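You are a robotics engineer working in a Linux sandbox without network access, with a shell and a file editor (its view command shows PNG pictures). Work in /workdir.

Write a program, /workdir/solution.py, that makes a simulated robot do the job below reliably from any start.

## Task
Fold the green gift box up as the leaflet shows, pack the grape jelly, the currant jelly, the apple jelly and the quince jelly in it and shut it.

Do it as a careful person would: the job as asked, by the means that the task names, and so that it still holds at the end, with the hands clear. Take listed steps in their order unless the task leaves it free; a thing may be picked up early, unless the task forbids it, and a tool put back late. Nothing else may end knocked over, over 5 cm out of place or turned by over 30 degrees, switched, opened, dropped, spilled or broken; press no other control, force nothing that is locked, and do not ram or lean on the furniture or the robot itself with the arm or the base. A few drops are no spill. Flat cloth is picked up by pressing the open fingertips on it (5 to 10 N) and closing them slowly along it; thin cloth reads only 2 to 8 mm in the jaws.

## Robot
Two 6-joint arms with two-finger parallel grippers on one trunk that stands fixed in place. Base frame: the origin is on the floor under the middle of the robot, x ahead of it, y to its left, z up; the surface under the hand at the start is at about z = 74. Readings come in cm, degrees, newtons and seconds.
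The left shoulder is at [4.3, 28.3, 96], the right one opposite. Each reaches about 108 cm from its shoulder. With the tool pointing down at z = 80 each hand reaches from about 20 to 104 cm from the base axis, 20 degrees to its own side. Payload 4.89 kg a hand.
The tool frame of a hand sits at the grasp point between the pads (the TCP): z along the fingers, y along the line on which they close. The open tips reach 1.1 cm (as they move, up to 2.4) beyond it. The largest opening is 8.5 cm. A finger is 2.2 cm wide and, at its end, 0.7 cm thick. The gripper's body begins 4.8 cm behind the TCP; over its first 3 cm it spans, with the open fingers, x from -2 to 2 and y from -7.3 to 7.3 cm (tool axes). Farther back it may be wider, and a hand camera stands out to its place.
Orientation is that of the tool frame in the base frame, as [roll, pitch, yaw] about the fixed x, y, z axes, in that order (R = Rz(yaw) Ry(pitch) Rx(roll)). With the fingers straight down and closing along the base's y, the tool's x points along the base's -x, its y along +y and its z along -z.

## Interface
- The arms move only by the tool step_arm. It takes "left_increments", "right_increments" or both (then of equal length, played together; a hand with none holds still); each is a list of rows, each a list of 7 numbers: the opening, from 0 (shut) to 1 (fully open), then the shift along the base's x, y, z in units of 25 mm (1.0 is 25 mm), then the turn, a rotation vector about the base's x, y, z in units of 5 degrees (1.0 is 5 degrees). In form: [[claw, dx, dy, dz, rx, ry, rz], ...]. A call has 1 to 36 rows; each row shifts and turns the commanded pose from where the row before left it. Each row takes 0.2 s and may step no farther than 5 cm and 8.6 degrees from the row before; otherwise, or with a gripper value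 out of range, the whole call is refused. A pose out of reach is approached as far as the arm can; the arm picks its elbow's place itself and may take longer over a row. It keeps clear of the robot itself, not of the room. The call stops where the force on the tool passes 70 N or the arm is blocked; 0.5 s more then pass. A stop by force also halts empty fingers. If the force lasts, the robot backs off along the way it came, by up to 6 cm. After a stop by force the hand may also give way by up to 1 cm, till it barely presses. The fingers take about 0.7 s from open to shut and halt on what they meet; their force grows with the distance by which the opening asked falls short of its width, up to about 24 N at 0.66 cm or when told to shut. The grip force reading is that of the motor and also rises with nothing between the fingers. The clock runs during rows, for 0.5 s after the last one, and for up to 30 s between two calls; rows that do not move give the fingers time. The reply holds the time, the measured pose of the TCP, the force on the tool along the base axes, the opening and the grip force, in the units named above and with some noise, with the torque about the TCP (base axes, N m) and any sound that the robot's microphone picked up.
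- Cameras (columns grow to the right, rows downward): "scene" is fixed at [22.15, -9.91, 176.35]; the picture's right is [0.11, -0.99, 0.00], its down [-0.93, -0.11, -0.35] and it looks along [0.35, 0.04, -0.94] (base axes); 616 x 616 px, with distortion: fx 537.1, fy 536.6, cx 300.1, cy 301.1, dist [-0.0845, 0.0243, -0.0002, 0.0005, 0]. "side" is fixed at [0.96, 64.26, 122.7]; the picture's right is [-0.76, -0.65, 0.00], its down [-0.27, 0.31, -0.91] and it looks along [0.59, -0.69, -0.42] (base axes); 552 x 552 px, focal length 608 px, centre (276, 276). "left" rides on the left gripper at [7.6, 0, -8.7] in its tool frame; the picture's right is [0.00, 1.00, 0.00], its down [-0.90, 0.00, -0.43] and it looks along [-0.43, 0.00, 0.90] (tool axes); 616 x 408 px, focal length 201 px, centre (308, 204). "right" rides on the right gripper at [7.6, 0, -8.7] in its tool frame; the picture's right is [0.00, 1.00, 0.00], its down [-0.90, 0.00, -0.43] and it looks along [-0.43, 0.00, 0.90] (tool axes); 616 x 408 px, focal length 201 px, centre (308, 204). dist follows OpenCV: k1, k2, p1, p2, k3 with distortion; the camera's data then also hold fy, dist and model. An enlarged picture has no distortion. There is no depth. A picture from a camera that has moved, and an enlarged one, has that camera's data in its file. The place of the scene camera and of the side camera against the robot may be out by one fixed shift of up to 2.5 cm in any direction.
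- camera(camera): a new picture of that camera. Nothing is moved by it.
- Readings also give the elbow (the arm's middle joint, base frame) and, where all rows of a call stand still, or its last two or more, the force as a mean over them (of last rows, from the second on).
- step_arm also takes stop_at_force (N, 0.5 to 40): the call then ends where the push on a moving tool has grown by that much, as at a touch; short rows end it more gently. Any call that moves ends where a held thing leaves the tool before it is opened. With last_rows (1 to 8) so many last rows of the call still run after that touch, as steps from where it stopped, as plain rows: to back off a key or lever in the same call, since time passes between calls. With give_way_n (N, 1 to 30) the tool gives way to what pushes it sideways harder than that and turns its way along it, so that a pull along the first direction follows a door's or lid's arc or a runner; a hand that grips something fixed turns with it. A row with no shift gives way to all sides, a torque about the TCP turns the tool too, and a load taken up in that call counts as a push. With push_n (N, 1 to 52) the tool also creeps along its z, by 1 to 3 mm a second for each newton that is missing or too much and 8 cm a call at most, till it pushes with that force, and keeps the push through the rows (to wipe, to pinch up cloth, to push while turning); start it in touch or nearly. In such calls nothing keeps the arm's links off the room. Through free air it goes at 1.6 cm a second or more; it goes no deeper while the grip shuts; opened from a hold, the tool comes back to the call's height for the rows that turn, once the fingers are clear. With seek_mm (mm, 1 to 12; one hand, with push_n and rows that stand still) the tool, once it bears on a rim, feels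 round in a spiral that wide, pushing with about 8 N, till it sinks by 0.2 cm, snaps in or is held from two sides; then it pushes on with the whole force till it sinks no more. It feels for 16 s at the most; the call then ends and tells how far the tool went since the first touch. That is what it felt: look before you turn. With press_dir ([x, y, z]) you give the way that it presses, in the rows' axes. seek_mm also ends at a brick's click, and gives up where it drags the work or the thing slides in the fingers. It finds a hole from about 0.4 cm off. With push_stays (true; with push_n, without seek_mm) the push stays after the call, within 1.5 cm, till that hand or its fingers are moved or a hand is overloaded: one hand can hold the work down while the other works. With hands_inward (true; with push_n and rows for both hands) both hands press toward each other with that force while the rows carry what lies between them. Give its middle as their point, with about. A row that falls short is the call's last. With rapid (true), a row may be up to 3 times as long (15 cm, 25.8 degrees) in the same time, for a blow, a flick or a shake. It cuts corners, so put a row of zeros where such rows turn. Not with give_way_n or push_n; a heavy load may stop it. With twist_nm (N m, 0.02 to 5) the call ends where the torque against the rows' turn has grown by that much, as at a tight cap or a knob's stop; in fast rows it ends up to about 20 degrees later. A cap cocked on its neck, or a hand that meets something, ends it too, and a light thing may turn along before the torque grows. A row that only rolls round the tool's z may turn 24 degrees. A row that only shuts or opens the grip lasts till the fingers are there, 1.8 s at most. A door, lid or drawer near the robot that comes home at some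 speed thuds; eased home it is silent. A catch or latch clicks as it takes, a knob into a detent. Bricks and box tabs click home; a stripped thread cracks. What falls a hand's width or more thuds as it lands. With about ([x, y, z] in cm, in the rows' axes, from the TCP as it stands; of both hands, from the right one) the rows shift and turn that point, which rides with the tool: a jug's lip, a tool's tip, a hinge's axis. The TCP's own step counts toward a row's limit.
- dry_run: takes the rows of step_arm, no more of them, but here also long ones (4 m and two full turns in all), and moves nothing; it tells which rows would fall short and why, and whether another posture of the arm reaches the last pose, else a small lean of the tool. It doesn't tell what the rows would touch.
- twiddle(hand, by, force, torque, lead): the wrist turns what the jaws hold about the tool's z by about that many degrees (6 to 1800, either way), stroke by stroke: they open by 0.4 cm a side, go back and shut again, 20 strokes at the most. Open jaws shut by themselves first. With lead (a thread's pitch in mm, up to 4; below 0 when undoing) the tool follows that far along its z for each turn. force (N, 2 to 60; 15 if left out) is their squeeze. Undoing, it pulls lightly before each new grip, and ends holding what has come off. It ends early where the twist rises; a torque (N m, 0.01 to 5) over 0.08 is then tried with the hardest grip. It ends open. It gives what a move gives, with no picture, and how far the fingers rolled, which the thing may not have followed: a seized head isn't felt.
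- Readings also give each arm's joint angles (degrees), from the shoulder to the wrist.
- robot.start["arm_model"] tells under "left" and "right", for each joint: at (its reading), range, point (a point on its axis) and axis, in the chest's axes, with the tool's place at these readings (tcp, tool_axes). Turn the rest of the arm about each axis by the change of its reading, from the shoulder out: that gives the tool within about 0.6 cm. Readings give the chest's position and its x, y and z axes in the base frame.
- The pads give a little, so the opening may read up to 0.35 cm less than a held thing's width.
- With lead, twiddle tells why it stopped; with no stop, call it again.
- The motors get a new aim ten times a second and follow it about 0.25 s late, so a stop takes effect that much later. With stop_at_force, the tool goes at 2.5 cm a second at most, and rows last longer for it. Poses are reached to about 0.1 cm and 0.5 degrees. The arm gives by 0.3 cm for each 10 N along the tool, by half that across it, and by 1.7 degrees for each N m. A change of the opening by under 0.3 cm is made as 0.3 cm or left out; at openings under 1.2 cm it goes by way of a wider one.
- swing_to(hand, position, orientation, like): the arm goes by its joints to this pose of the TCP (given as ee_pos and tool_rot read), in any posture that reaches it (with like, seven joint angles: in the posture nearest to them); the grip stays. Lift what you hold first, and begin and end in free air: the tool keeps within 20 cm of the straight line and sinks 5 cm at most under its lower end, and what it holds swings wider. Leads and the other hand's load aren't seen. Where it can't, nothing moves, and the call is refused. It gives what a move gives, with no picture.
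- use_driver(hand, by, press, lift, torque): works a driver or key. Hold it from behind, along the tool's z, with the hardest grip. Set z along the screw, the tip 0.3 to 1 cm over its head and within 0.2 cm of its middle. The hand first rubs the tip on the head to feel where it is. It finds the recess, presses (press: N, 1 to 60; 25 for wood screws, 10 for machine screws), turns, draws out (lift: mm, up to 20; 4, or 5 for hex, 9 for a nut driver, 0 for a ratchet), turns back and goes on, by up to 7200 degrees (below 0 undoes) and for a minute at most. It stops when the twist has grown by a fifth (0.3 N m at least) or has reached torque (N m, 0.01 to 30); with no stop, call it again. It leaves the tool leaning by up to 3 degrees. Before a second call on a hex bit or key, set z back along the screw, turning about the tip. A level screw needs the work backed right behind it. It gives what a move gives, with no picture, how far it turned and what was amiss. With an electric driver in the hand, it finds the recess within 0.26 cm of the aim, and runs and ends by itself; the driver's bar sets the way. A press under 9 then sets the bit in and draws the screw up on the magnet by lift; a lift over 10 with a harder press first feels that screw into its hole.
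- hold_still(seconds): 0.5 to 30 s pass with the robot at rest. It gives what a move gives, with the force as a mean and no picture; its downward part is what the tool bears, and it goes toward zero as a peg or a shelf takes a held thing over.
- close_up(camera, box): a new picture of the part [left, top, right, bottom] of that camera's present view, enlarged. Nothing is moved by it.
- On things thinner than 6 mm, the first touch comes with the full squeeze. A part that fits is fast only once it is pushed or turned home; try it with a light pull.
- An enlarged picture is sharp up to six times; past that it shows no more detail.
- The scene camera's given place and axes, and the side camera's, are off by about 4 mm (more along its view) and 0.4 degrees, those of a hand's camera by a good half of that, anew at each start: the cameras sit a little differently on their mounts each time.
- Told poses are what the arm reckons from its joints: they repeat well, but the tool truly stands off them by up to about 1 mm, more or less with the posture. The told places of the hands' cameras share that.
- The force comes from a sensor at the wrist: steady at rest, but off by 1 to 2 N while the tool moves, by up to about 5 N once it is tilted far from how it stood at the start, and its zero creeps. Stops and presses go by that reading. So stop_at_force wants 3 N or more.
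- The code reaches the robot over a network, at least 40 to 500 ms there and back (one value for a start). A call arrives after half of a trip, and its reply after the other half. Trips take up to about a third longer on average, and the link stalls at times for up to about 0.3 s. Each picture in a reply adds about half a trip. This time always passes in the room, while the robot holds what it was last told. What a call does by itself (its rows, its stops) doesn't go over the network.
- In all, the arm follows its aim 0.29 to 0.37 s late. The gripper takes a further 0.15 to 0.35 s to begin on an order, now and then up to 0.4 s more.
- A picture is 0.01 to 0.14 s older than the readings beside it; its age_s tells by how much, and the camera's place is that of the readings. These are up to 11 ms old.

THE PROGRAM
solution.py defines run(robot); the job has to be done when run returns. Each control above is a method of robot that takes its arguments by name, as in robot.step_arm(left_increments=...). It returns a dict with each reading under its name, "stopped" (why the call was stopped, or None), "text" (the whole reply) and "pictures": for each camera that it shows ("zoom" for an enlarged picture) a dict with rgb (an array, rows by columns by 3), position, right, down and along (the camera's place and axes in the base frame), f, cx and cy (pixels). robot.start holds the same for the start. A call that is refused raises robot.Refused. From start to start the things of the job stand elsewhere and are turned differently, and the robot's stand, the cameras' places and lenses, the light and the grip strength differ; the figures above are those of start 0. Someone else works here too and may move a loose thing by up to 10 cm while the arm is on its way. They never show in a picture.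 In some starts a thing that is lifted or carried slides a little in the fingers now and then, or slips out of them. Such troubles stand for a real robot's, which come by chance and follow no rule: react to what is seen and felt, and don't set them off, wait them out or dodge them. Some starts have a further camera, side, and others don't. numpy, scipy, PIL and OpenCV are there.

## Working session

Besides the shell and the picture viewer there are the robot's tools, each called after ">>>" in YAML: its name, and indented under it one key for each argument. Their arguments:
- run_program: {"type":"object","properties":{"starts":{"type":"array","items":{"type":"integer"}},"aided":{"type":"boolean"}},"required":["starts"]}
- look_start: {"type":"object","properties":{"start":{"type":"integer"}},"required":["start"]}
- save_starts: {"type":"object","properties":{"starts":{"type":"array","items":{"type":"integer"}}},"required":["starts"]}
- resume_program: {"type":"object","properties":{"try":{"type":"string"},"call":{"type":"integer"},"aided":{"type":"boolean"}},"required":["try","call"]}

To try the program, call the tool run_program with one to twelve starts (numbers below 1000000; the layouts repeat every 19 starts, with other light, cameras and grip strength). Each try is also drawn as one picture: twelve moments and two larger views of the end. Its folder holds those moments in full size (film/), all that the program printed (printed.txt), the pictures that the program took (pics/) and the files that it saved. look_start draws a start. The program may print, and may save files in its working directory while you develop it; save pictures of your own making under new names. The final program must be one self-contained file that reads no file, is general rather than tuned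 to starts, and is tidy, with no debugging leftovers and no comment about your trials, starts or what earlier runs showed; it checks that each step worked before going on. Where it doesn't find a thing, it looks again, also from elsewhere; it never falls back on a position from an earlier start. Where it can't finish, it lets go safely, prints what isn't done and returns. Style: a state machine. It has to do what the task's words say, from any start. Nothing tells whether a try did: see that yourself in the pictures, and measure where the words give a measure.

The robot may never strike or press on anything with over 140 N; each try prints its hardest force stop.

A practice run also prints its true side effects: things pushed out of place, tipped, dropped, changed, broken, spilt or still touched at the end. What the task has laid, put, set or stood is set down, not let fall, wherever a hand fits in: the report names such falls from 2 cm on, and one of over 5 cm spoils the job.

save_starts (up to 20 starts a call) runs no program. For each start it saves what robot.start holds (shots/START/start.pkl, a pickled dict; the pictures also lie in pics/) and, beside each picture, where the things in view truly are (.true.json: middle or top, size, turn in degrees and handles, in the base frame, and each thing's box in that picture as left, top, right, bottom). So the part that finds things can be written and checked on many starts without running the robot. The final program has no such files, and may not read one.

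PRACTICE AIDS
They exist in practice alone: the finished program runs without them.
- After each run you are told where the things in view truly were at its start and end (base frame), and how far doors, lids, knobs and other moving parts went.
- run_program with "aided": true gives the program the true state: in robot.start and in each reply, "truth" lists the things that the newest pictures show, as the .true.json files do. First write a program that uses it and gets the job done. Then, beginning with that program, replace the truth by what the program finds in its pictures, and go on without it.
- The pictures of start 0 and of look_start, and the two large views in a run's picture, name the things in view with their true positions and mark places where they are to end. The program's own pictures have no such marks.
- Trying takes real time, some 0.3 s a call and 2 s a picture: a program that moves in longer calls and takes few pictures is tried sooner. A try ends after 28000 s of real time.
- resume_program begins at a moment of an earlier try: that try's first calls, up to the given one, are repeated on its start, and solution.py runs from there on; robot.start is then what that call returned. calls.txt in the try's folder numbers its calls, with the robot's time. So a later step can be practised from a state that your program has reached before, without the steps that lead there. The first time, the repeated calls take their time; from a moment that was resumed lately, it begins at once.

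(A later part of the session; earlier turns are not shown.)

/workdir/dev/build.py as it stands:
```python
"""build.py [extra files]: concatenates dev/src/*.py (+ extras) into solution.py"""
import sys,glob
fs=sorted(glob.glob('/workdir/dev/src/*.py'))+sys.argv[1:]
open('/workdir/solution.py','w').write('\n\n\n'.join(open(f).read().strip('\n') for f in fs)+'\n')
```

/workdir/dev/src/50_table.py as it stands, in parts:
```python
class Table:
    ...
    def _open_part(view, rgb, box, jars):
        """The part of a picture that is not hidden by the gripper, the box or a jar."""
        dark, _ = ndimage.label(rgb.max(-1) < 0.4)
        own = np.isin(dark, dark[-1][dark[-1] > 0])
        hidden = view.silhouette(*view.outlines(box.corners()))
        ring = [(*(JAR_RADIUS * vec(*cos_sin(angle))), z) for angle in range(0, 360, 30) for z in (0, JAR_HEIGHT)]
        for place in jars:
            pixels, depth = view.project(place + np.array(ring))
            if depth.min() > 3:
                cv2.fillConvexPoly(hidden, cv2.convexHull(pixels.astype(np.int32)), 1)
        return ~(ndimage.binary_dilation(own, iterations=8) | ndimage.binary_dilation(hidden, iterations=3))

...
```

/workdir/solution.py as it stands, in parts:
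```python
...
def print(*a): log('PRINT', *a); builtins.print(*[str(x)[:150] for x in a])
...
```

```bash
cd /workdir; sed -i 's/view.silhouette(\*view.outlines(box.corners()))/view.silhouette(box.corners())/' dev/src/50_table.py; cat dev/src/70_folds.py
```

```text
# -------------------------------------------------------------------------------------- folding

def posed(panel, x, y, angles):
    """Where a point of the flat blank's underside comes to lie with the panels at these angles."""
    return Box(angles).point(panel, x, y)


def steps(start, end, step):
    return np.linspace(start, end, int(np.ceil(abs(end - start) / step)) + 1)[1:]


class Folder(Bench):
    """The folds.  Card springs back to about 0.6 of its deepest fold, so panels are folded well past upright."""

    DWELL = 7.0  # seconds for which a fold is held so that its crease sets

    def beyond_edge(self, name, along, distance, height):
        """The point this far outward of a flat-lying panel's crease, at this place along the crease."""
        panel = PANELS[name]
        out = vec(*panel.out, 0)
        return out * (panel.hinge + distance) + along * vec(abs(out[1]), abs(out[0]), 0) + height * UP

    def edge_spot(self, name, along, height=0.0):
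        reach = PANELS[name].length * cos_sin(np.clip(self.box[name], 0, 90))[0]
        return self.beyond_edge(name, along, reach + HALF_FINGER + 0.7, height)

    def lift_panel(self, hand, holder, name, along, axes, push):
        """Presses the fingertips against a panel's edge and carries it round its crease by friction."""
        out, begin = vec(*PANELS[name].out, 0), float(np.clip(self.box[name], 0, 90))
        self.land(hand, self.edge_spot(name, along), axes)
        self.press(holder, 50.0)
        self.shift(hand, -1.1 * out - 0.08 * UP, shift=0.3)
        for _ in range(3):
            missing = push * np.clip(1.2 - begin / 40, 0, 1) - self.force(hand) @ out
            if missing < 3:
                break
            self.shift(hand, (-out - 0.4 * max(0.0, -out[0]) * UP) * missing / 30, shift=0.2)
        start = self.shifted(self.arms.aim[hand], UP * self.force(hand)[2] / 30)
        radius = PANELS[name].length - self.force(hand) @ out / 30

        def edge(angle):
            c, s = cos_sin(angle)
            return out * (radius * c + CARD / 2 * s) + UP * (radius * s - CARD / 2 * c)

        parts = vec(3, 6, 10, 14, 19, 25, 32, 40, 48, 57, 66, 75, 85, 95) / 95
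        self.arms.move(hand, *[self.shifted(start, edge(begin + part * (95 - begin)) - edge(begin)) for part in parts])

    def fold_over(self, hand, name, along, angle, radius):
        """Folds a raised panel inward to this angle, pushing on its outer face, and lets it spring back."""
        length, axes = PANELS[name].length, self.tool()

        def outside(distance, height):
            return self.at(self.beyond_edge(name, along, distance + HALF_FINGER, height), axes)

        def on_face(fold):
            c, s = cos_sin(fold)
            return outside(radius * c + CARD / 2 * s, CARD / 2 + radius * s - CARD / 2 * c)

        self.arms.move(hand, outside(0, length + 1.2), outside(length + 0.5, length + 1.2),
                       outside(length + 0.5, 0.4 * length), outside(0.7 * length, 0.4 * length),
                       *map(on_face, steps(54, angle, 11)), shift=2.0)
        self.arms.stay(hand, self.DWELL)
        self.arms.move(hand, *map(on_face, steps(angle, 85, 17)), outside(0.7, length + 1), outside(0, 8), shift=2.0)

    def fold_side(self, sign, effort):
        front, lid = self.hands
        name = SIDE_NAME[sign] + " side"
        self.go({front: self.at(self.edge_spot(name, -1.5, 8.0), self.tool()),
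                 lid: self.at((-2 * sign, 3.5, 8.0), self.tool(0, 30))})
        self.confirm()
        self.hold_floor(lid, -2 * sign, 1.5, 30)
        if self.box[name] < 50:
            self.lift_panel(front, lid, name, -1.5, self.tool(), 26.0 + 3 * effort)
        else:
            self.press(lid, 30.0)
        self.fold_over(front, name, -3.5, 166.0, 3.8)

    def hold_floor(self, hand, x, y, lean, force=None):
        self.arms.move(hand, self.at((x, y, 5.0), self.tool(0, lean)))
        self.land(hand, (x, y, CARD), self.tool(0, lean))
        if force:
            self.press(hand, force)

    def fold_ears(self, end, signs):
        """Sweeps the ears at the front (end -1) or back (end 1) round their upright creases into the box."""
        hand, holder = self.hands if end < 0 else self.hands[::-1]

        def behind(sign, angle, height=1.4):
            c, s = cos_sin(angle)
            along, normal = vec(-sign * s, end * c), vec(sign * c, end * s)
            gap = CARD / 2 + np.abs(normal) @ vec(HALF_FINGER, 1.25)
            return self.at((*(vec(8.65 * sign, 7.06 * end) + 4.0 * along + gap * normal), height), self.tool())

        self.go({hand: behind(signs[0], -65, 8.0), holder: self.at((0, -3 * end, 8.0), self.tool(0, -30 * end))})
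        self.confirm()
        self.hold_floor(holder, 0, -3 * end, -30 * end, 20.0)
        for sign in signs:
            self.arms.move(hand, behind(sign, -65, 8.0), shift=4.0)
            self.ease(hand, behind(sign, -65))
            self.arms.move(hand, *[behind(sign, angle) for angle in steps(-65, 155, 13)])
            self.arms.stay(hand, self.DWELL)
            self.arms.move(hand, *[behind(sign, angle) for angle in steps(155, 75, 16)], behind(sign, 75, 8.0))

    def pinch(self, hand, above, point, axes, thickness):
        """From `above`, straddles a wall and shuts the fingers on it at this point."""
        self.ease(hand, self.at(above, axes, 0.55))
        self.arms.move(hand, self.at(point, axes), shift=0.2)
        self.arms.stay(hand, 0.8)
        require(0.45 * thickness < self.arms.width(hand) < thickness + 0.4, "the fingers missed the wall")

    def unpinch(self, hand):
        self.arms.holding.discard(hand)
        self.arms.move(hand, *[self.arms.pose(hand, 0.45)] * 4)

    def slip_under(self, hand, pose, side):
        """Brings the leaning fingers down outside a lifted edge and then in under it."""
        self.arms.move(hand, self.shifted(pose, (0, 2.5 * side, 4.0)))
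        self.ease(hand, self.shifted(pose, (0, 2.5 * side, 0.3)), pose)

    def raise_front(self):
        """Tips the blank up by its near side, gets a finger under the front panels and creases the front wall."""
        front, lid = self.hands

        def under(angle):
            end = posed("inner wall", 4.7, -18.41, {"front wall": angle})
            return self.bearing(end, -1, 90, -np.clip(85 - angle, 8, 35), 1.5)

        axes = self.tool(90, 15)
        self.go({front: self.at((4.7, -21, 8.0), self.tool(90, -35)), lid: self.at((9.3, 3.5, 8.0), axes, 0.55)})
        self.confirm()
        self.pinch(lid, (9.3, 3.5, 1.9), (8.65, 3.5, 1.9), axes, CARD)
        self.shift(lid, 4.5 * UP, shift=1.0)
        self.arms.holding.add(lid)
        self.slip_under(front, under(13.5), -1)
        require(self.arms.width(lid) > 0.45 * CARD, "the box slipped out of the fingers")
        self.arms.move(lid, self.at((8.65, 3.5, 1.9), axes), shift=0.7, touch=10.0)
        self.press(lid, 15.0)
        self.arms.move(front, *map(under, steps(13.5, 84, 4.5)))
        self.arms.stay(front, 4.0)
        self.arms.move(front, *map(under, steps(84, 38, 10)), self.shifted(under(38), (0, -2.5, 0)))
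        self.unpinch(lid)

    def lock_front(self):
        """Rolls the inner wall over the ears, pushes its tabs to their slots and presses them home."""
        front, lid = self.hands

        def against(wall, fold):
            angles = {"front wall": wall, "wall top": min(fold, 90), "inner wall": max(fold - 90, 0)}
            if wall + fold <= 90:
                return self.bearing(posed("inner wall", 0, -18.16, angles), -1, -90, 0, 1.8)
            point = posed("inner wall", 0, -13.19 - np.interp(fold, (80, 150), (3.6, 4.2)), angles)
            return self.bearing(point, np.clip((wall + fold - 180) / 5, -1, 1), -90, 0)

        wall, fold = self.box["front wall"], max(0.0, self.box["wall top"] + self.box["inner wall"])
        first = against(wall - 7, fold)
        self.go({front: self.raised(first), lid: self.at((0, 5, 8.0), self.tool(0, 33))})
        self.confirm()
        self.hold_floor(lid, 0, 5, 33, 45.0)
        self.arms.move(front, first, *[against(angle, fold) for angle in steps(wall - 7, 90, 5)],
                       *[against(90, angle) for angle in steps(fold, 155, 5)])
        self.arms.move(front, self.at((0, -3.6, 1.1), self.tool(-90, 7)))
        self.arms.heard = ""
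        for depth in (5.95, 6.15, 6.35):
            self.seat_tabs(front, depth)
            if "click" in self.arms.heard:
                return
            self.arms.move(front, self.at((0, -3.4, 7.5), self.tool(-90, 7)))
            self.ease(front, self.at((0, -3.4, 1.1), self.tool(-90, 7)))
        raise Setback("the tabs did not click into their slots")

    def seat_tabs(self, hand, depth):
        """Pushes the inner wall's foot till the fingertips are this far forward, then presses on the wall's top."""
        low, upright = self.tool(-90, 14), self.tool(-90)
        self.arms.move(hand, self.at((0, -3.75, 0.5), low))
        self.arms.move(hand, self.at((0, -depth - 0.2, 0.98), low), shift=0.2)
        for _ in range(4):
            if self.tip(hand)[1] < -depth or self.force(hand)[1] > 24:
                break
            self.shift(hand, (0, -0.25, 0.05))
        self.arms.move(hand, self.at((0, -4.6, 1.2), low), self.at((0, -4.6, 7.0), low), self.at((0, -7.05, 7.0), upright))
        self.arms.move(hand, self.at((0, -7.05, 5.9), upright), self.at((0, -7.05, 5.3), upright), shift=0.3)
        self.press(hand, 22.0)
        self.shift(hand, 2.5 * UP)

    def raise_back(self):
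        """Tips the tray by its front wall, gets a finger under the lid's end and creases the back wall."""
        front, lid = self.hands

        def under(angle):
            end = posed("flap", 0, 30.65, {"back wall": angle})
            return self.bearing(end, 1, -90, np.clip(85 - angle, 8, 35), 1.5)

        self.go({front: self.at((0, -7.06, 8.0), self.tool(), 0.55), lid: self.at((0, 33, 8.0), self.tool(-90, 35))})
        self.confirm()
        self.pinch(front, (0, -7.06, 2.6), (0, -7.06, 2.0), self.tool(), 0.96)
        level, foot = self.arms.aim[front], self.box.to_base((0, -7.55, 0))

        def tipped(angle):
            swing = turn(np.cross(self.box.axes[:, 1], UP), angle)
            return Pose(foot + swing @ (level.place - foot), swing @ level.axes, 0.0)

        self.arms.move(front, tipped(3.5), tipped(7.0))
        self.arms.holding.add(front)
        self.slip_under(lid, under(6.3), 1)
        self.arms.move(front, tipped(3.5), level)
        self.press(front, 10.0)
        self.arms.move(lid, *map(under, steps(6.3, 92, 4.3)))
        self.arms.stay(lid, 3.0)
        self.arms.move(lid, *map(under, steps(92, 30, 10)), self.shifted(under(30), (0, 4, 0)))
        self.unpinch(front)

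    def over_lid(self, angle):
        """The pose from which the front hand bears on the lid's inner face with the back wall at this angle."""
        c, s = cos_sin(angle)
        return self.at((0, 7.4 + 10.5 * c - 0.6 * s, CARD / 2 + 10.5 * s + 0.6 * c), self.tool(0, -30))

    def press_lid_flat(self):
        """Presses the lid down on the table; the light tray tips up for it."""
        front, lid = self.hands
        self.go({lid: self.at((0, 36, self.free_height()), self.tool()), front: self.at((0, 4, 14.0), self.tool(0, -30))})
        self.confirm()
        self.arms.move(front, *map(self.over_lid, (70, 60, 50, 40, 30, 20, 10, 5)))
        self.land(front, (0, 17.9, CARD), self.tool(0, -30))
        self.press(front, 10.0)
        self.box = Box(self.box.state, resting_on="lid")

    def release_lid(self):
        front, lid = self.hands
        self.go({lid: self.at((6, 36, 12.0), self.tool())})
        self.arms.holding.discard(front)
        self.arms.move(front, *map(self.over_lid, (*steps(0, 48, 4), 60, 70)), self.at((0, 6, 17.0), self.tool(0, -30)))
        self.arms.stay(front, 1.0)

    def level_tray(self):
        """Presses the tipped tray down again, which lifts the lid."""
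        front, lid = self.hands
        self.go({front: self.at((0, -18, 17.0), self.tool()), lid: self.at((0, 2.5, 17.0), self.tool(0, 30))})
        self.confirm()
        self.ease(lid, self.at((0, 2.5, 5.0), self.tool(0, 30)))
        self.hold_floor(lid, 0, 2.5, 30)
        self.box = Box(self.box.state)

    def fold_flap(self, effort):
        """Creases the flap only lightly: sprung against the inner wall, it is what will hold the lid shut."""
        front, lid = self.hands
        self.go({lid: self.at(self.edge_spot("flap", 0, 8.0), self.tool(90))})
        self.observe()
        self.lift_panel(lid, front, "flap", 0, self.tool(90), 24.0 + 3 * effort)
        self.arms.stay(lid, 2.0)
        self.shift(lid, 1.5 * UP, shift=0.5)
        self.shift(lid, (0, 2, 3))

    def fold_wing(self, sign, effort):
        front, lid = self.hands
        name = SIDE_NAME[sign] + " wing"
        self.arms.travel({lid: self.route(lid, self.at(self.edge_spot(name, 21.5, 8.0), self.tool()),
                                          self.at((self.tip(lid)[0], 29, 8.0), self.tool()),
                                          self.at((12 * sign, 29, 8.0), self.tool()))})
        self.observe()
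        if self.box[name] < 50:
            self.lift_panel(lid, front, name, 21.5, self.tool(), 24.0 + 3 * effort)
        self.fold_over(lid, name, 23.0, 161.0, 3.2)

    def shut_lid(self):
        """One hand backs the box while the other swings the lid over; then the flap is tucked in under way."""
        front, lid = self.hands

        def behind(wall, fold):
            angles = {"back wall": wall, "lid": fold}
            if wall + fold <= 90:
                return self.bearing(posed("lid", 0, 26.3, angles), 1, 90, np.clip(85 - wall - fold, 10, 35), 2.0)
            radius = np.interp(wall + fold, (120, 150, 166, 180), (11.5, 7, 7, 10))
            return self.bearing(posed("lid", 0, 12.53 + radius, angles), 1, 90, 10)

        def tucking(fold, flap, radius):
            point = posed("flap", 0, 26.32 + radius, {"back wall": 90, "lid": fold, "flap": flap})
            return self.bearing(point, -1, -90, -10)

        wall, fold = self.box["back wall"], max(0.0, self.box["lid"])
        backing, first = self.tool(-90, -25), behind(wall - 8, fold)
        outside = self.shifted(first, (0, 5, 0))
        self.go({front: self.at((0, -10.5, 8.0), backing), lid: self.raised(outside)})
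        self.confirm()
        self.ease(front, self.at((0, -10.5, 1.5), backing))
        self.arms.move(front, self.at((0, -8.6, 1.5), backing))
        self.arms.holding.add(front)
        self.ease(lid, outside)
        self.arms.move(lid, first, *[behind(angle, fold) for angle in steps(wall - 8, 90, 5)],
                       *[behind(90, angle) for angle in steps(fold, 64, 5)])
        self.arms.holding = {lid}
        ready = tucking(64, 40, 3.5)
        self.arms.move(front, self.at((0, -12, 2), backing), self.at((0, -12, 11), backing),
                       self.shifted(ready, (0, -1, 1)), ready,
                       *[tucking(64, flap, np.interp(flap, (50, 108), (3.5, 3))) for flap in steps(40, 108, 10)])
        parts = steps(0, 1, 1 / 6)
        self.arms.play({lid: [behind(90, 64 + 12 * part) for part in parts],
                        front: [tucking(64 + 12 * part, 108 - 2 * part, 3 - 0.8 * part) for part in parts]})
        self.shift(front, (0, -2, 0.5))
        self.shift(front, (0, -6, 4))
        self.arms.move(lid, *[behind(90, angle) for angle in steps(76, 88.5, 3)])
        self.arms.stay(lid, 5.0)
        self.shift(lid, UP, shift=0.3)
        self.shift(lid, 4 * UP, shift=1.0)
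```

```bash
cd /workdir; cat dev/src/80_pack.py
```

```text
# -------------------------------------------------------------------------------------- packing

SLOTS = [(x, y) for y in (-1.9, 3.5) for x in (-3.4, 3.4)]  # clear of the flap and the wings
GRASP_HEIGHT, CARRY_HEIGHT = 3.2, 10.0  # of the TCP above the table
OPEN, SNUG, CLOSED, RELEASED = 0.85, 0.68, 0.3, 0.6
CAMERA_HEADINGS = range(90, 271, 15)

# Balls (place in the tool frame, radius) that cover the open fingers, the knuckles, the wrist and the camera.
HAND_PARTS = [(vec(0, -4.2, 1.5), 1.5), (vec(0, 4.2, 1.5), 1.5), (vec(0, -5.6, -6), 2.3), (vec(0, 5.6, -6), 2.3),
              (vec(0, 0, -11), 3.8), (vec(0, 0, -20), 4.5), (vec(0, 0, -27), 6.0), (vec(7.8, 0, -9.3), 2.6)]
Load = namedtuple("Load", "name hand trail")  # the trail of poses begins where the jar was taken


def level_distance(points, things):
    """How far each point is from the nearest of these things, heights apart."""
    return np.linalg.norm((points[:, None] - things)[..., :2], axis=-1).min(1, initial=99.0)


class Packer(Folder):
    """Finds the jars and carries them into the box."""

    def __init__(self, robot):
        super().__init__(robot)
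        self.mistaken = []  # sightings that a closer look did not bear out
        self.load = None
        self.packed = {}  # name: place in the box frame

    def note_jars(self, sightings):
        """Keeps the best sighting of each jar."""
        for jar in sorted(sightings, key=lambda jar: jar.score):
            mistaken = any(jar.name == name and np.linalg.norm(jar.place - place) < 3 for name, place in self.mistaken)
            if not mistaken and spare_reach(self.nearer_hand(jar.place), jar.place + 27 * UP) > -8:
                self.jars[jar.name] = jar.place

    def search_jar(self, name):
        """Looks over the whole table again, from further stations if need be."""
        views, middle = [], vec(*TABLE_MIDDLE, self.box["z"])
        for station in (*SURVEY_STATIONS, *FURTHER_STATIONS):
            views += self.overlook([station])[0]
            if len(views) > 2:
                self.note_jars([jar for jar in find_jars(views, middle, 55.0, 0.25) if jar.name == name]
                               + [jar for jar in find_patches(views, middle, 55.0, name)
                                  if self.table.room(jar.place, []) > -1 and self.table.from_edge(jar.place) > -1])
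            if name in self.jars:
                return
        self.mistaken = []
        raise Setback(f"the {name} jelly is not to be seen")

    def other_jars(self, name):
        places = {**self.jars, **{other: self.box.to_base(spot) for other, spot in self.packed.items()}}
        return [place for other, place in places.items() if other != name]

    def in_box(self, place):
        x, y, _ = self.box.from_base(place)
        return abs(x) < 7.5 and abs(y) < 6.5

    def lets_lid_shut(self, place):
        """Whether a jar at this place is in the box and clear of where the flap and the wings will go."""
        x, y, _ = self.box.from_base(place)
        return abs(x) < 5.6 and -3.2 < y < 5.2

    def in_slot(self, place):
        """Whether it also leaves room for the other jars and the fingers that bring them."""
        x, y, _ = self.box.from_base(place)
        return self.lets_lid_shut(place) and abs(x) > 2.4 and not -1.2 < y < 2.8

    def room_at(self, spots, name):
        """How far these spots are from the box's raised panels, the other jars, other things and the table's edge."""
        rims = self.box.to_base(self.box.rims())
        walls = level_distance(spots, rims[rims[:, 2] - self.box["z"] > 1.0])
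        return np.min([walls, self.table.room(spots, self.other_jars(name)), self.table.from_edge(spots) + 4], 0)

    def crowding(self, pose, name, rims):
        """By how much the hand in this pose lacks room beside the box's rims, the other jars and other things."""
        lack = 0.0
        for offset, radius in HAND_PARTS:
            part = pose.place + pose.axes @ offset
            low = part[2] - radius - self.box["z"]
            room = self.table.room(part, self.other_jars(name) if low < JAR_HEIGHT + 2.5 else []) + max(0.0, low / 4)
            taller = rims[rims[:, 2] - self.box["z"] > max(low - 0.5, 1.0)]
            room = min([float(room), *np.linalg.norm((taller - part)[:, :2], axis=1)])
            lack += max(0.0, radius + 1.5 - room) ** 2
        return lack

    @staticmethod
    def overreach(hand, *poses):
        return 10 * max(0.0, 1.5 - min(reach_margin(hand, pose) for pose in poses))

    def choose_grasp(self, name, headings=CAMERA_HEADINGS):
        """The hand and the pose that take this jar with most room and can bring it to its slot."""
        place, rims = self.jars[name], self.box.to_base(self.box.rims())
        options, grip = [], SNUG if self.in_box(place) else OPEN
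        for hand in HANDS:
            for lean in (0, 10, 20, 30):
                grasps = [Pose(place + GRASP_HEIGHT * UP, pointing_down(heading) @ turn((0, 1, 0), -lean), grip)
                          for heading in headings]
                common = self.choose_way(name, hand, grasps[0])[0] + 0.03 * lean + (hand != self.nearer_hand(place))
                options += [(common + self.overreach(hand, self.raised(grasp, 10.0)) + self.crowding(grasp, name, rims)
                             + 0.002 * abs(camera_turn(grasp.axes)), hand, grasp) for grasp in grasps]
        return min(options, key=lambda option: option[0])[1:]

    def choose_way(self, name, hand, grasp):
        """The cost and the poses of the best way that carries a jar low, round the standing lid, to its slot."""
        lean = turn((0, 1, 0), -np.degrees(np.arcsin(np.hypot(*grasp.axes[:2, 2]))))
        x, y, _ = self.box.from_base(grasp.place)
        slot, rims = self.free_slot(name), self.box.to_base(self.box.rims())

        def over(x, y, camera=0.0):
            return Pose(self.box.to_base((x, y, CARRY_HEIGHT)), self.tool(camera) @ lean, CLOSED)

        def cost(way):
            beside_edge = self.table.from_edge(np.array([pose.place for pose in way])).min()
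            length = np.linalg.norm(np.diff([pose.place for pose in (grasp, *way)], axis=0), axis=1).sum()
            return (self.overreach(hand, *way) + max(0.0, 6 - beside_edge) + 0.03 * length
                    + sum(self.crowding(pose, name, rims[:0]) for pose in way[:-1])
                    + 0.3 * self.crowding(self.over_floor(way[-1]), name, rims))

        lanes = [[over(slot[0], y)] if y < -10 else []]
        if y > 7:
            lanes = [[over(side, y), over(side, 7)] if x * side > 0 or y > 29 else
                     [over(x, 29), over(side, 29), over(side, 7)] for side in (-12.5, 12.5)]
        ways = [[*lane, over(*slot, camera)] for lane in lanes for camera in (-90, 90)]
        return min(((cost(way), way) for way in ways), key=lambda option: option[0])

    def over_floor(self, pose):
        """This pose at the height at which the held jar stands on the box's floor."""
        return pose._replace(place=vec(*pose.place[:2], self.box["z"] + CARD + GRASP_HEIGHT))

    def free_slot(self, name):
        start = self.box.from_base(self.jars[name])

        def merit(slot):
            room = [np.linalg.norm(place - self.box.to_base((*slot, 0))) for place in self.other_jars(name)]
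            return 100 * min([5.0, *room]) - abs(slot[1] - start[1]) - 0.01 * slot[0]

        return max(SLOTS, key=merit)

    # ---- taking and carrying

    def sight_jar(self, hand, name, thorough=False):
        """Looks for the jar round its last place with the hand above it; if thorough, from several sides."""
        views, here = self.shoot([hand]), self.arms.pose(hand)
        if thorough:
            for heading in (90, 180, 270):
                self.go({hand: within_reach(hand, self.raised(here._replace(axes=pointing_down(heading))))})
                views += self.shoot([hand])
            self.go({hand: here})
        return find_posture(views, self.box, self.jars[name], name)

    def come_over(self, hand, grasp, *places):
        """Brings the hand above this grasp, and the other one away from it, from the box and from these places."""
        above, other = self.raised(grasp, 8.0), other_hand(hand)
        via = Pose(vec(min(grasp.place[0], self.box["x"] + 6), *above.place[1:]), pointing_down(180), grasp.grip)
        self.arms.travel({hand: self.route(hand, above, via),
                          other: self.route(other, self.stand_aside(other, grasp.place, self.box.origin, *places))})

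    def approach_jar(self, name, thorough):
        """Brings a hand above the jar, following it if it has been moved.  Returns hand, grasp and the cap's way."""
        for _ in range(6):
            if name not in self.jars:
                self.search_jar(name)
            place = self.jars[name]
            hand, grasp = self.choose_grasp(name)
            self.come_over(hand, grasp)
            seen = self.sight_jar(hand, name, thorough)
            if seen is None:
                self.mistaken.append((name, self.jars.pop(name)))
                continue
            self.jars[name] = seen.place
            if np.linalg.norm(seen.place - place) < 1.2:
                return hand, grasp._replace(place=seen.place + GRASP_HEIGHT * UP), seen.cap
        raise Setback(f"the {name} jelly could not be found again")

    def holds_jar(self, hand):
        return abs(self.arms.width(hand) - 2 * JAR_RADIUS) < 0.6

    def take_jar(self, name, hand, grasp, lift, *way):
        """Grips the jar, lifts it by this much and carries it through these poses."""
        if self.arms.move(hand, grasp, touch=8.0):
            self.nudge(name, hand)
            raise Setback(f"the fingers found no room beside the {name} jelly")
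        self.arms.stay(hand, 1.4, CLOSED)
        require(self.holds_jar(hand), f"the fingers missed the {name} jelly")
        self.load, self.arms.loaded = Load(name, hand, [grasp]), True
        for pose in (self.shifted(grasp, lift * UP), *way):
            self.load.trail.append(pose._replace(grip=CLOSED))
            self.arms.move(hand, self.load.trail[-1], shift=2.5)
            require(self.holds_jar(hand), f"the {name} jelly slipped out of the fingers")

    def nudge(self, name, hand):
        """Draws a jar a little away from what hems it in, with the fingertips pressed on its top."""
        self.shift(hand, 6.0 * UP)
        seen = self.sight_jar(hand, name, thorough=True)
        if seen is None or np.linalg.norm(seen.place - self.jars[name]) > 1.0:
            return
        ways = np.array([(*cos_sin(angle), 0) for angle in range(0, 360, 15)])
        way = ways[sum(self.room_at(seen.place + length * ways, name) for length in (1.0, 2.5)).argmax()]
        top = self.box.from_base(seen.place - 0.4 * way) + (JAR_HEIGHT + CARD / 2) * UP
        self.arms.move(hand, *[self.at(top + 3.0 * UP, self.tool())] * 5)
        self.land(hand, top, self.tool())
        self.press(hand, 5.0)
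        self.shift(hand, 2.5 * way @ self.box.axes, shift=0.4)
        self.shift(hand, 4.0 * UP, shift=1.0)

    def unload(self):
        """Notes that the carried jar is now below the hand."""
        self.jars[self.load.name] = vec(*self.arms.pose(self.load.hand).place[:2], self.box["z"])
        self.load, self.arms.loaded = None, False

    def set_down(self, hand, pose):
        """Lowers the held jar till it stands, at about this pose, and lets go of it."""
        pose = pose._replace(grip=CLOSED)
        if not self.arms.move(hand, self.shifted(pose, 0.8 * UP), touch=4.0):
            self.arms.move(hand, self.shifted(pose, -1.2 * UP), touch=4.0, shift=0.4)
        require(self.holds_jar(hand), "the jar slipped out of the fingers")
        require(self.arms.pose(hand).place[2] < pose.place[2] + 2.2, "the jar came down on something")
        self.unload()
        self.arms.stay(hand, 1.2, RELEASED)
        self.shift(hand, 7.0 * UP, shift=1.5)

    def put_back(self):
        """Carries the held jar back along its trail and stands it where it was."""
        _, hand, (grasp, *trail) = self.load
        here = self.arms.pose(hand)
        above = here._replace(place=vec(*here.place[:2], self.box["z"] + CARRY_HEIGHT))
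        self.arms.move(hand, within_reach(hand, above), *reversed(trail[:-1]), trail[0], shift=2.5)
        self.set_down(hand, grasp)

    def pack_jar(self, name, effort):
        """Stands the jar in a slot.  After many attempts, one that has fallen into the box may stay as it is."""
        hand, grasp, cap = self.approach_jar(name, thorough=effort > 0)
        if effort < 3 or not self.lets_lid_shut(self.jars[name]):
            for _ in range(3):
                if cap[2] < 0.5:
                    self.right_jar(name, cap)
                    hand, grasp, cap = self.approach_jar(name, thorough=True)
            require(cap[2] > 0.5, f"the {name} jelly does not stand upright")
            if not self.in_slot(self.jars[name]):
                self.carry_in(name, hand, grasp)
        elif cap[2] < 0.5:
            print(f"The {name} jelly is in the box, but could not be stood upright.")
        self.packed[name] = self.box.from_base(self.jars[name])

    def carry_in(self, name, hand, grasp):
        way = self.choose_way(name, hand, grasp)[1]
        self.take_jar(name, hand, grasp, CARRY_HEIGHT - GRASP_HEIGHT, *way)
        self.observe()
        goal = way[-1]._replace(place=self.box.to_base((*self.free_slot(name), CARRY_HEIGHT)))
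        require(np.linalg.norm(goal.place - way[-1].place) < 4.0, "the box has been moved")
        self.arms.move(hand, goal, shift=2.5)
        self.set_down(hand, self.over_floor(goal))
        self.arms.stay(hand, 1.0, OPEN)
        seen = self.sight_jar(hand, name)
        require(seen and seen.cap[2] > 0.5 and self.lets_lid_shut(seen.place), f"the {name} jelly is not in its place")
        self.jars[name] = seen.place

    def count_jars(self):
        """Looks into the box from above and notes which jars stand in it properly."""
        front, lid = self.hands
        self.go({front: within_reach(front, self.at((0, 3, 12.0), self.tool(-90), 1.0)),
                 lid: self.stand_aside(lid, self.box.origin)})
        self.observe()
        sightings = find_jars([self.views[HANDS.index(front)]], self.box.origin + CARD * UP, 13.0, 0.1)
        self.note_jars([jar for jar in sightings if self.in_box(jar.place)])
        self.packed = {jar.name: self.box.from_base(jar.place) for jar in sightings[::-1]
                       if self.lets_lid_shut(jar.place)}

    # ---- righting a fallen jar

    @staticmethod
    def astride(place, heading, lean):
        """The pose that straddles the middle of the jar at this place, the wrist leaning toward the camera's side."""
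        axes = pointing_down(heading) @ turn((0, 1, 0), -lean)
        return Pose(place + JAR_RADIUS * UP - (GRASP_HEIGHT - JAR_RADIUS) * axes[:, 2], axes, OPEN)

    def tipping(self, place, cap_heading):
        """The poses in which the hand takes a lying jar and sets it down so that it stands."""
        if abs(wrap(cap_heading - 180)) <= 90:
            return [self.astride(place, cap_heading, lean) for lean in (30, -60)]
        return [self.astride(place, cap_heading + 180, lean) for lean in (-60, 30)]

    def free_spot(self, name, hand):
        """A place on the table near the jar, with room to turn it over and a way there that passes the lid."""
        start, rims = self.jars[name], self.box.to_base(self.box.rims())
        spots = np.array([spot for spot in table_grid(start, 30.0, 2.0).reshape(-1, 3) if not self.in_box(spot)])
        tall = rims[rims[:, 2] - start[2] > CARRY_HEIGHT - JAR_HEIGHT]
        passage = np.min([level_distance(start + part * (spots - start), tall) for part in np.linspace(0.1, 1, 10)], 0)
        merit = (np.minimum(self.room_at(spots, name), 10) + 2 * np.minimum(passage, 8)
                 + np.minimum(spare_reach(hand, spots + 27 * UP), 12) - 0.05 * np.linalg.norm(spots - start, axis=1))
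        return spots[merit.argmax()]

    def right_jar(self, name, cap):
        """Lays a fallen jar on a free spot and turns it by a right angle there, its cap toward the top."""
        cap_heading = np.degrees(np.arctan2(cap[1], cap[0]))
        hand, grasp = self.choose_grasp(name, 90 + cap_heading % 90 + vec(0, 90))
        spot, rims = self.free_spot(name, hand), self.box.to_base(self.box.rims())

        def plan(swing):
            poses = [grasp._replace(place=spot + GRASP_HEIGHT * UP, axes=turn(UP, swing) @ grasp.axes),
                     *self.tipping(spot, cap_heading + swing)]
            return (self.overreach(hand, *poses) + sum(self.crowding(pose, name, rims) for pose in poses)
                    + abs(poses[-1].axes[0, 2]) + abs(poses[-2].axes[0, 2])
                    + 0.002 * abs(swing) + 100 * (abs(camera_turn(grasp.axes) + swing) > 95), poses)

        laid, lying, standing = min(map(plan, range(-165, 166, 15)), key=lambda option: option[0])[1]
        self.come_over(hand, grasp, *(pose.place - 20 * pose.axes[:, 2] for pose in (lying, standing)))
        lift = CARRY_HEIGHT - GRASP_HEIGHT
        self.take_jar(name, hand, grasp, lift, self.shifted(laid, lift * UP))
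        self.set_down(hand, laid)
        self.arms.move(hand, self.shifted(between(laid, lying, 0.5), 8 * UP), self.shifted(lying, 6 * UP))
        self.take_jar(name, hand, lying, 2.0, self.shifted(standing, 2.0 * UP))
        self.set_down(hand, standing)
```

```bash
cd /workdir; cat dev/src/90_job.py; cat dev/x_drop2.py; python -m pyflakes --version; python -m pylint --version
```

```text
# ------------------------------------------------------------------------------ state machine

JELLIES = ("grape", "currant", "apple", "quince")


class Job(Packer):
    """Each state does one step and checks it, and may name the state to go on with instead of the next one.

    After a setback the job frees its hands, finds the box again and tries the step once more.
    """

    ATTEMPTS = 6

    def __init__(self, robot):
        super().__init__(robot)
        self.attempts = Counter()
        self.state = "find the blank"
        self.changing = []  # the panels that the present step may have moved
        self.states = {
            "find the blank": self.survey,
            "fold the near side": lambda: self.side(NEAR, [NEAR_SIDE_NEEDS, FAR_SIDE_NEEDS, EAR_NEEDS, FRONT_NEEDS]),
            "fold the far side": lambda: self.side(FAR, [FAR_SIDE_NEEDS, EAR_NEEDS, FRONT_NEEDS]),
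            "fold the front ears": lambda: self.ears(-1, "front"),
            "fold the back ears": lambda: self.ears(1, "back"),
            "fold and lock the front wall": self.front_wall,
            "fold the back wall": self.back_wall,
            "fold the flap and the wings": self.lid_panels,
            "stand the box on its floor": self.stand_level,
            **{f"pack the {name} jelly": (lambda name=name: self.pack(name)) for name in JELLIES},
            "check the contents": self.contents,
            "shut the lid": self.shut,
        }

    def work(self):
        order, troubled = [*self.states, None], False
        while self.state and self.attempts[self.state] < self.ATTEMPTS:
            try:
                if troubled:
                    self.recover()
                troubled = False
                self.state = self.states[self.state]() or order[order.index(self.state) + 1]
            except (Setback, self.robot.Refused) as trouble:
                print(f"{self.state}: {trouble}")
                self.attempts[self.state] += 1
                troubled = True
        try:
            self.let_go()
            self.withdraw()
        except (Setback, self.robot.Refused) as trouble:
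            print(f"withdrawing: {trouble}")
        left = order[order.index(self.state):-1]
        print("Not done: " + ", ".join(left) if left else "The box is folded, packed and shut.")

    @property
    def effort(self):
        """Grows with each failed attempt at the present step."""
        return min(self.attempts[self.state], 3)

    # ---- recovery

    def let_go(self):
        """Puts a carried jar back where it stood and draws both hands back from the box."""
        self.arms.holding.clear()
        self.arms.loaded = False
        if self.load and self.holds_jar(self.load.hand):
            self.put_back()
        elif self.load:
            self.unload()
        for hand in HANDS:
            pose = self.arms.pose(hand)
            if self.arms.width(hand) > pose.grip * FULL_OPENING + 0.12:
                pose = pose._replace(grip=min(1.0, pose.grip + 0.45))
                self.arms.move(hand, *[pose] * 5)
            if pose.place[2] < self.box["z"] + 15:
                backed = pose._replace(place=pose.place - 3.0 * pose.axes[:, 2])
                self.arms.move(hand, within_reach(hand, backed), shift=1.0)

    def recover(self):
        self.let_go()
        if self.table:
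            self.views = self.overlook(SURVEY_STATIONS[:1])[0]
            self.accept(locate_box(self.box, self.views, self.changing, 25.0))
            self.look({name: self.box[name] for name in self.changing})

    def withdraw(self):
        self.go({hand: self.stand_aside(hand, self.box.origin) for hand in HANDS})

    # ---- states

    def survey(self):
        """Finds the blank, the jars and the table's edges, and sets the hands' cameras right on the blank."""
        pairs = self.overlook(SURVEY_STATIONS)
        self.views, place = sum(pairs, []), {"x": 3.0, "y": 3.0, "heading": 5.0}
        self.accept(fit_box(search_box(UNSEEN_BLANK, self.views, 30.0, range(0, 360, 5)), self.views, place))

        hand = self.nearer_hand(self.box.origin)
        self.hover({hand: (0, 0)}, self.box.origin)
        self.arms.move(hand, self.at((0, 0, 3.0), self.tool()))
        touched = self.arms.move(hand, self.at((0, 0, -2.0), self.tool()), touch=4.0, shift=0.4)
        require(touched, "the table is not to be felt")
        self.box = self.box.changed({"z": self.arms.tip(hand)[2] - CARD})
        self.look()
        pairs.append(self.views)
        require(all(locate_box(self.box, pair, []).apart(self.box) < 1.5 for pair in pairs), "the blank has been moved")

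        views = sum(pairs, [])
        self.box = fit_box(self.box, views, place, self.mounts, reaches=(5, 3, 3, 3))
        self.note_jars(find_jars(views, vec(*TABLE_MIDDLE, self.box["z"]), 55.0, 0.25))
        self.table = Table(views, self.box, list(self.jars.values()))

    def check(self, least):
        """Makes sure that these panels have stayed up at these angles at least."""
        for name, angle in least.items():
            require(self.box[name] >= angle, f"the {name} stands at only {self.box[name]:.0f} degrees")

    def side(self, sign, needs):
        name, ears = SIDE_NAME[sign] + " side", [f"{SIDE_NAME[sign]} {end} ear" for end in ("front", "back")]
        self.changing = [name, *ears]
        self.make_room(needs)
        self.fold_side(sign, self.effort)
        self.look({name: 94.0, **dict.fromkeys(ears, -38.0)})
        self.check({name: 83.0})

    def ears(self, end, end_name):
        names = {sign: f"{SIDE_NAME[sign]} {end_name} ear" for sign in (FAR, NEAR)}
        self.changing = list(names.values())
        self.make_room([EAR_NEEDS, FRONT_NEEDS])
        self.fold_ears(end, [sign for sign in names if self.box[names[sign]] < 70] or list(names))
        self.box = self.box.changed({"near side": 88.0, "far side": 88.0})
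        self.look(dict.fromkeys(self.changing, 90.0), **({"front": (-12, -16)} if end < 0 else {"lid": (-12, 16)}))
        self.check(dict.fromkeys(self.changing, 60.0))

    def front_wall(self):
        self.changing = ["front wall", "wall top", "inner wall"]
        self.make_room([FRONT_NEEDS, LID_NEEDS])
        if self.box["front wall"] < 25:
            self.raise_front()
            self.look({"front wall": 42.0})
            self.check({"front wall": 25.0})
        self.lock_front()
        self.box = self.box.changed({"wall top": 86.0, "inner wall": 94.0, "near side": 90.0, "far side": 90.0})
        self.look({"front wall": 90.0})
        self.check({"front wall": 80.0})

    def back_wall(self):
        self.changing = ["back wall"]
        self.make_room([LID_NEEDS, PACK_NEEDS])
        if self.box["back wall"] < 20:
            self.raise_back()
        self.look({"back wall": 35.0})
        self.check({"back wall": 20.0})

    def lid_panels(self):
        least = {"flap": 35.0, "far wing": 86.0, "near wing": 86.0}
        self.changing = ["back wall", *least]
        if self.box.resting_on == "floor":
            self.make_room([LID_NEEDS, PACK_NEEDS])
        self.press_lid_flat()
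        if self.box["flap"] < least["flap"]:
            self.fold_flap(self.effort)
            self.box = self.box.changed({"flap": 54.0})
        for sign in (FAR, NEAR):
            name = SIDE_NAME[sign] + " wing"
            if self.box[name] < least[name]:
                self.fold_wing(sign, self.effort)
                self.box = self.box.changed({name: 94.0})
        self.release_lid()
        self.look({name: self.box[name] for name in self.changing}, front=(0, 0), lid=(0, 34))
        self.check(least)

    def stand_level(self):
        self.changing = ["back wall"]
        if self.box.resting_on == "lid":
            self.level_tray()
            self.look({"back wall": self.box["back wall"]})
        require(self.box.resting_on == "floor", "the box still rests on its lid")
        if not self.packed:
            self.make_room([PACK_NEEDS])

    def pack(self, name):
        if self.box.resting_on == "lid":
            return "stand the box on its floor"
        if name not in self.packed:
            self.pack_jar(name, self.effort)
        return None

    def contents(self):
        self.count_jars()
        for name in JELLIES:
            if name not in self.packed:
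                self.pack_jar(name, self.effort + 1)

    def shut(self):
        self.changing = ["back wall", "lid"]
        self.shut_lid()
        self.box = self.box.changed({"flap": 87.0})
        self.look({"back wall": 88.0, "lid": 92.0})
        self.check({"back wall": 82.0, "lid": 82.0})


def run(robot):
    Job(robot).work()

class Debug(Debug):
    def __init__(s, robot):
        super().__init__(robot); s.rng = np.random.default_rng(int(robot.start['left_ee_pos'][0] * 100)); s.dropped = set(s.rng.choice(JELLIES[:2], 1))
    def take_jar(s, name, hand, grasp, lift, *way):
        if name in s.dropped: return super().take_jar(name, hand, grasp, lift, *way)
        s.dropped.add(name); path = [s.shifted(grasp, lift * UP), *way]; k = s.rng.integers(len(way))
        part = s.rng.uniform()
        if s.rng.uniform() < 0.4: k, part = len(way) - 1, s.rng.uniform(0.75, 1.0)
        p = between(path[k], path[k + 1], part)
        super().take_jar(name, hand, grasp, lift, *way[:k], p)
        tilt = 48 if s.rng.uniform() < 0.5 else 1
        log('  dropping', name, s.box.from_base(p.place).round(1), tilt)
        p = p._replace(grip=CLOSED, axes=turn(vec(s.rng.normal() * 0.2, -1, 0), tilt) @ p.axes)
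        s.arms.move(hand, within_reach(hand, p)); s.arms.loaded = False; s.arms.stay(hand, 1.5, 0.75)
        raise Setback('dropped on purpose')
python3.13: No module named pyflakes
python3.13: No module named pylint
```

```bash
cd /workdir; grep -n "silhouette" dev/src/50_table.py; cat > dev/lint.py <<'EOF'
"""Static checks on the clean build: arity of calls to own functions, unused names, long lines."""
import ast, sys, re, builtins, collections
src = open(sys.argv[1] if len(sys.argv) > 1 else 'solution.py').read()
tree = ast.parse(src)
defs = collections.defaultdict(list)
def add(f, method):
    a = f.args; static = any(getattr(d, 'id', '') == 'staticmethod' for d in f.decorator_list)
    prop = any(getattr(d, 'id', '') == 'property' for d in f.decorator_list)
    if prop: return
    pos = [x.arg for x in a.args][(1 if method and not static else 0):]
    defs[f.name].append((pos, len(pos) - len(a.defaults), a.vararg, [x.arg for x in a.kwonlyargs], a.kwarg, f.lineno))
for n in ast.walk(tree):
    for c in ast.iter_child_nodes(n):
        if isinstance(c, ast.FunctionDef): add(c, isinstance(n, ast.ClassDef))
for n in ast.walk(tree):
    if isinstance(n, ast.Call):
        name = getattr(n.func, 'attr', None) or getattr(n.func, 'id', None)
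        if name in defs and name != '__init__':
            star = any(isinstance(a, ast.Starred) for a in n.args) or any(k.arg is None for k in n.keywords)
            k = len([a for a in n.args if not isinstance(a, ast.Starred)]); kw = [x.arg for x in n.keywords if x.arg]
            ok = False
            for pos, need, var, only, kwarg, line in defs[name]:
                good = (var or k <= len(pos)) and all(w in pos or w in only or kwarg for w in kw)
                good = good and (star or k + len([w for w in kw if w in pos[:need]]) >= need)
                ok |= bool(good)
            if not ok: print('ARITY', n.lineno, name, src.splitlines()[n.lineno - 1].strip())
            elif star and not any(d[2] or d[4] for d in defs[name]) and '-v' in sys.argv: print('star', n.lineno, name, src.splitlines()[n.lineno - 1].strip()[:110])
names = collections.Counter(re.findall(r'[A-Za-z_]\w*', re.sub(r'#.*|"""(?s:.*?)"""', '', src)))
for n in ast.walk(tree):
    if isinstance(n, (ast.FunctionDef, ast.ClassDef)) and names[n.name] < 2 and n.name != 'run': print('unused def', n.name)
    if isinstance(n, ast.Name) and isinstance(n.ctx, ast.Store) and names[n.id] < 2 and n.id != '_': print('unused name', n.id, n.lineno)
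for f in ast.walk(tree):
    if isinstance(f, ast.FunctionDef):
        st = {n.id for n in ast.walk(f) if isinstance(n, ast.Name) and isinstance(n.ctx, ast.Store)} | {a.arg for a in f.args.args}
        ld = {n.id for n in ast.walk(f) if isinstance(n, ast.Name) and isinstance(n.ctx, ast.Load)}
        for x in st - ld - {'_', 'self'}: print('unused local', f.name, x)
stored = {n.id for n in ast.walk(tree) if isinstance(n, ast.Name) and isinstance(n.ctx, ast.Store)} | {n.arg for n in ast.walk(tree) if isinstance(n, ast.arg)} | {n.name for n in ast.walk(tree) if isinstance(n, (ast.FunctionDef, ast.ClassDef))} | {(a.asname or a.name) for n in ast.walk(tree) if isinstance(n, (ast.Import, ast.ImportFrom)) for a in n.names} | {n.name for n in ast.walk(tree) if isinstance(n, ast.ExceptHandler)}
for n in ast.walk(tree):
    if isinstance(n, ast.Name) and n.id not in stored and not hasattr(builtins, n.id): print('UNDEFINED', n.id, n.lineno)
attrs = {n.attr for n in ast.walk(tree) if isinstance(n, ast.Attribute) and isinstance(n.ctx, ast.Store)} | stored
for n in ast.walk(tree):
    if isinstance(n, ast.Attribute) and getattr(n.value, 'id', '') == 'self' and n.attr not in attrs: print('self attr?', n.attr, n.lineno)
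for i, l in enumerate(src.splitlines(), 1):
    if len(l) > 120: print('long', i, len(l), l.strip()[:60])
EOF
python dev/build.py; python dev/lint.py solution.py -v
```

```text
46:        hidden = view.silhouette(box.corners())
star 168 play return self.play({hand: poses}, **options)
ARITY 415 mean rim, deeper, outer = (self.across(self.evidence, edges, (k - 1, k + 1)).mean(1) for k in (-6, -11, 6))
star 1005 park self.park(**spots)
star 298 point corners = [self.point(name, *corner) for corner in panel.outline]
star 1500 over ways = [[*lane, over(*slot, camera)] for lane in lanes for camera in (-90, 90)]
ARITY 942 mean via = [Pose((start.place + end.place) / 2, pointing_down(180 + np.mean(turns)), goal.grip)]
unused def __getitem__
unused def on_plane
long 840 122 for x in np.linspace(x0, x1, int((x1 - x0) / 3) + 2) for y i
long 871 121 {"left": Pose(vec(58, 20, 110), pointing_down(180), 1.0), "r
long 874 121 {"left": Pose(vec(62, 38, 100), pointing_down(180), 1.0), "r
long 875 121 {"left": Pose(vec(80, 34, 104), pointing_down(180), 1.0), "r
long 1253 123 self.arms.move(hand, self.at((0, -4.6, 1.2), low), self.at((
long 1293 122 self.go({lid: self.at((0, 36, self.free_height()), self.tool
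```

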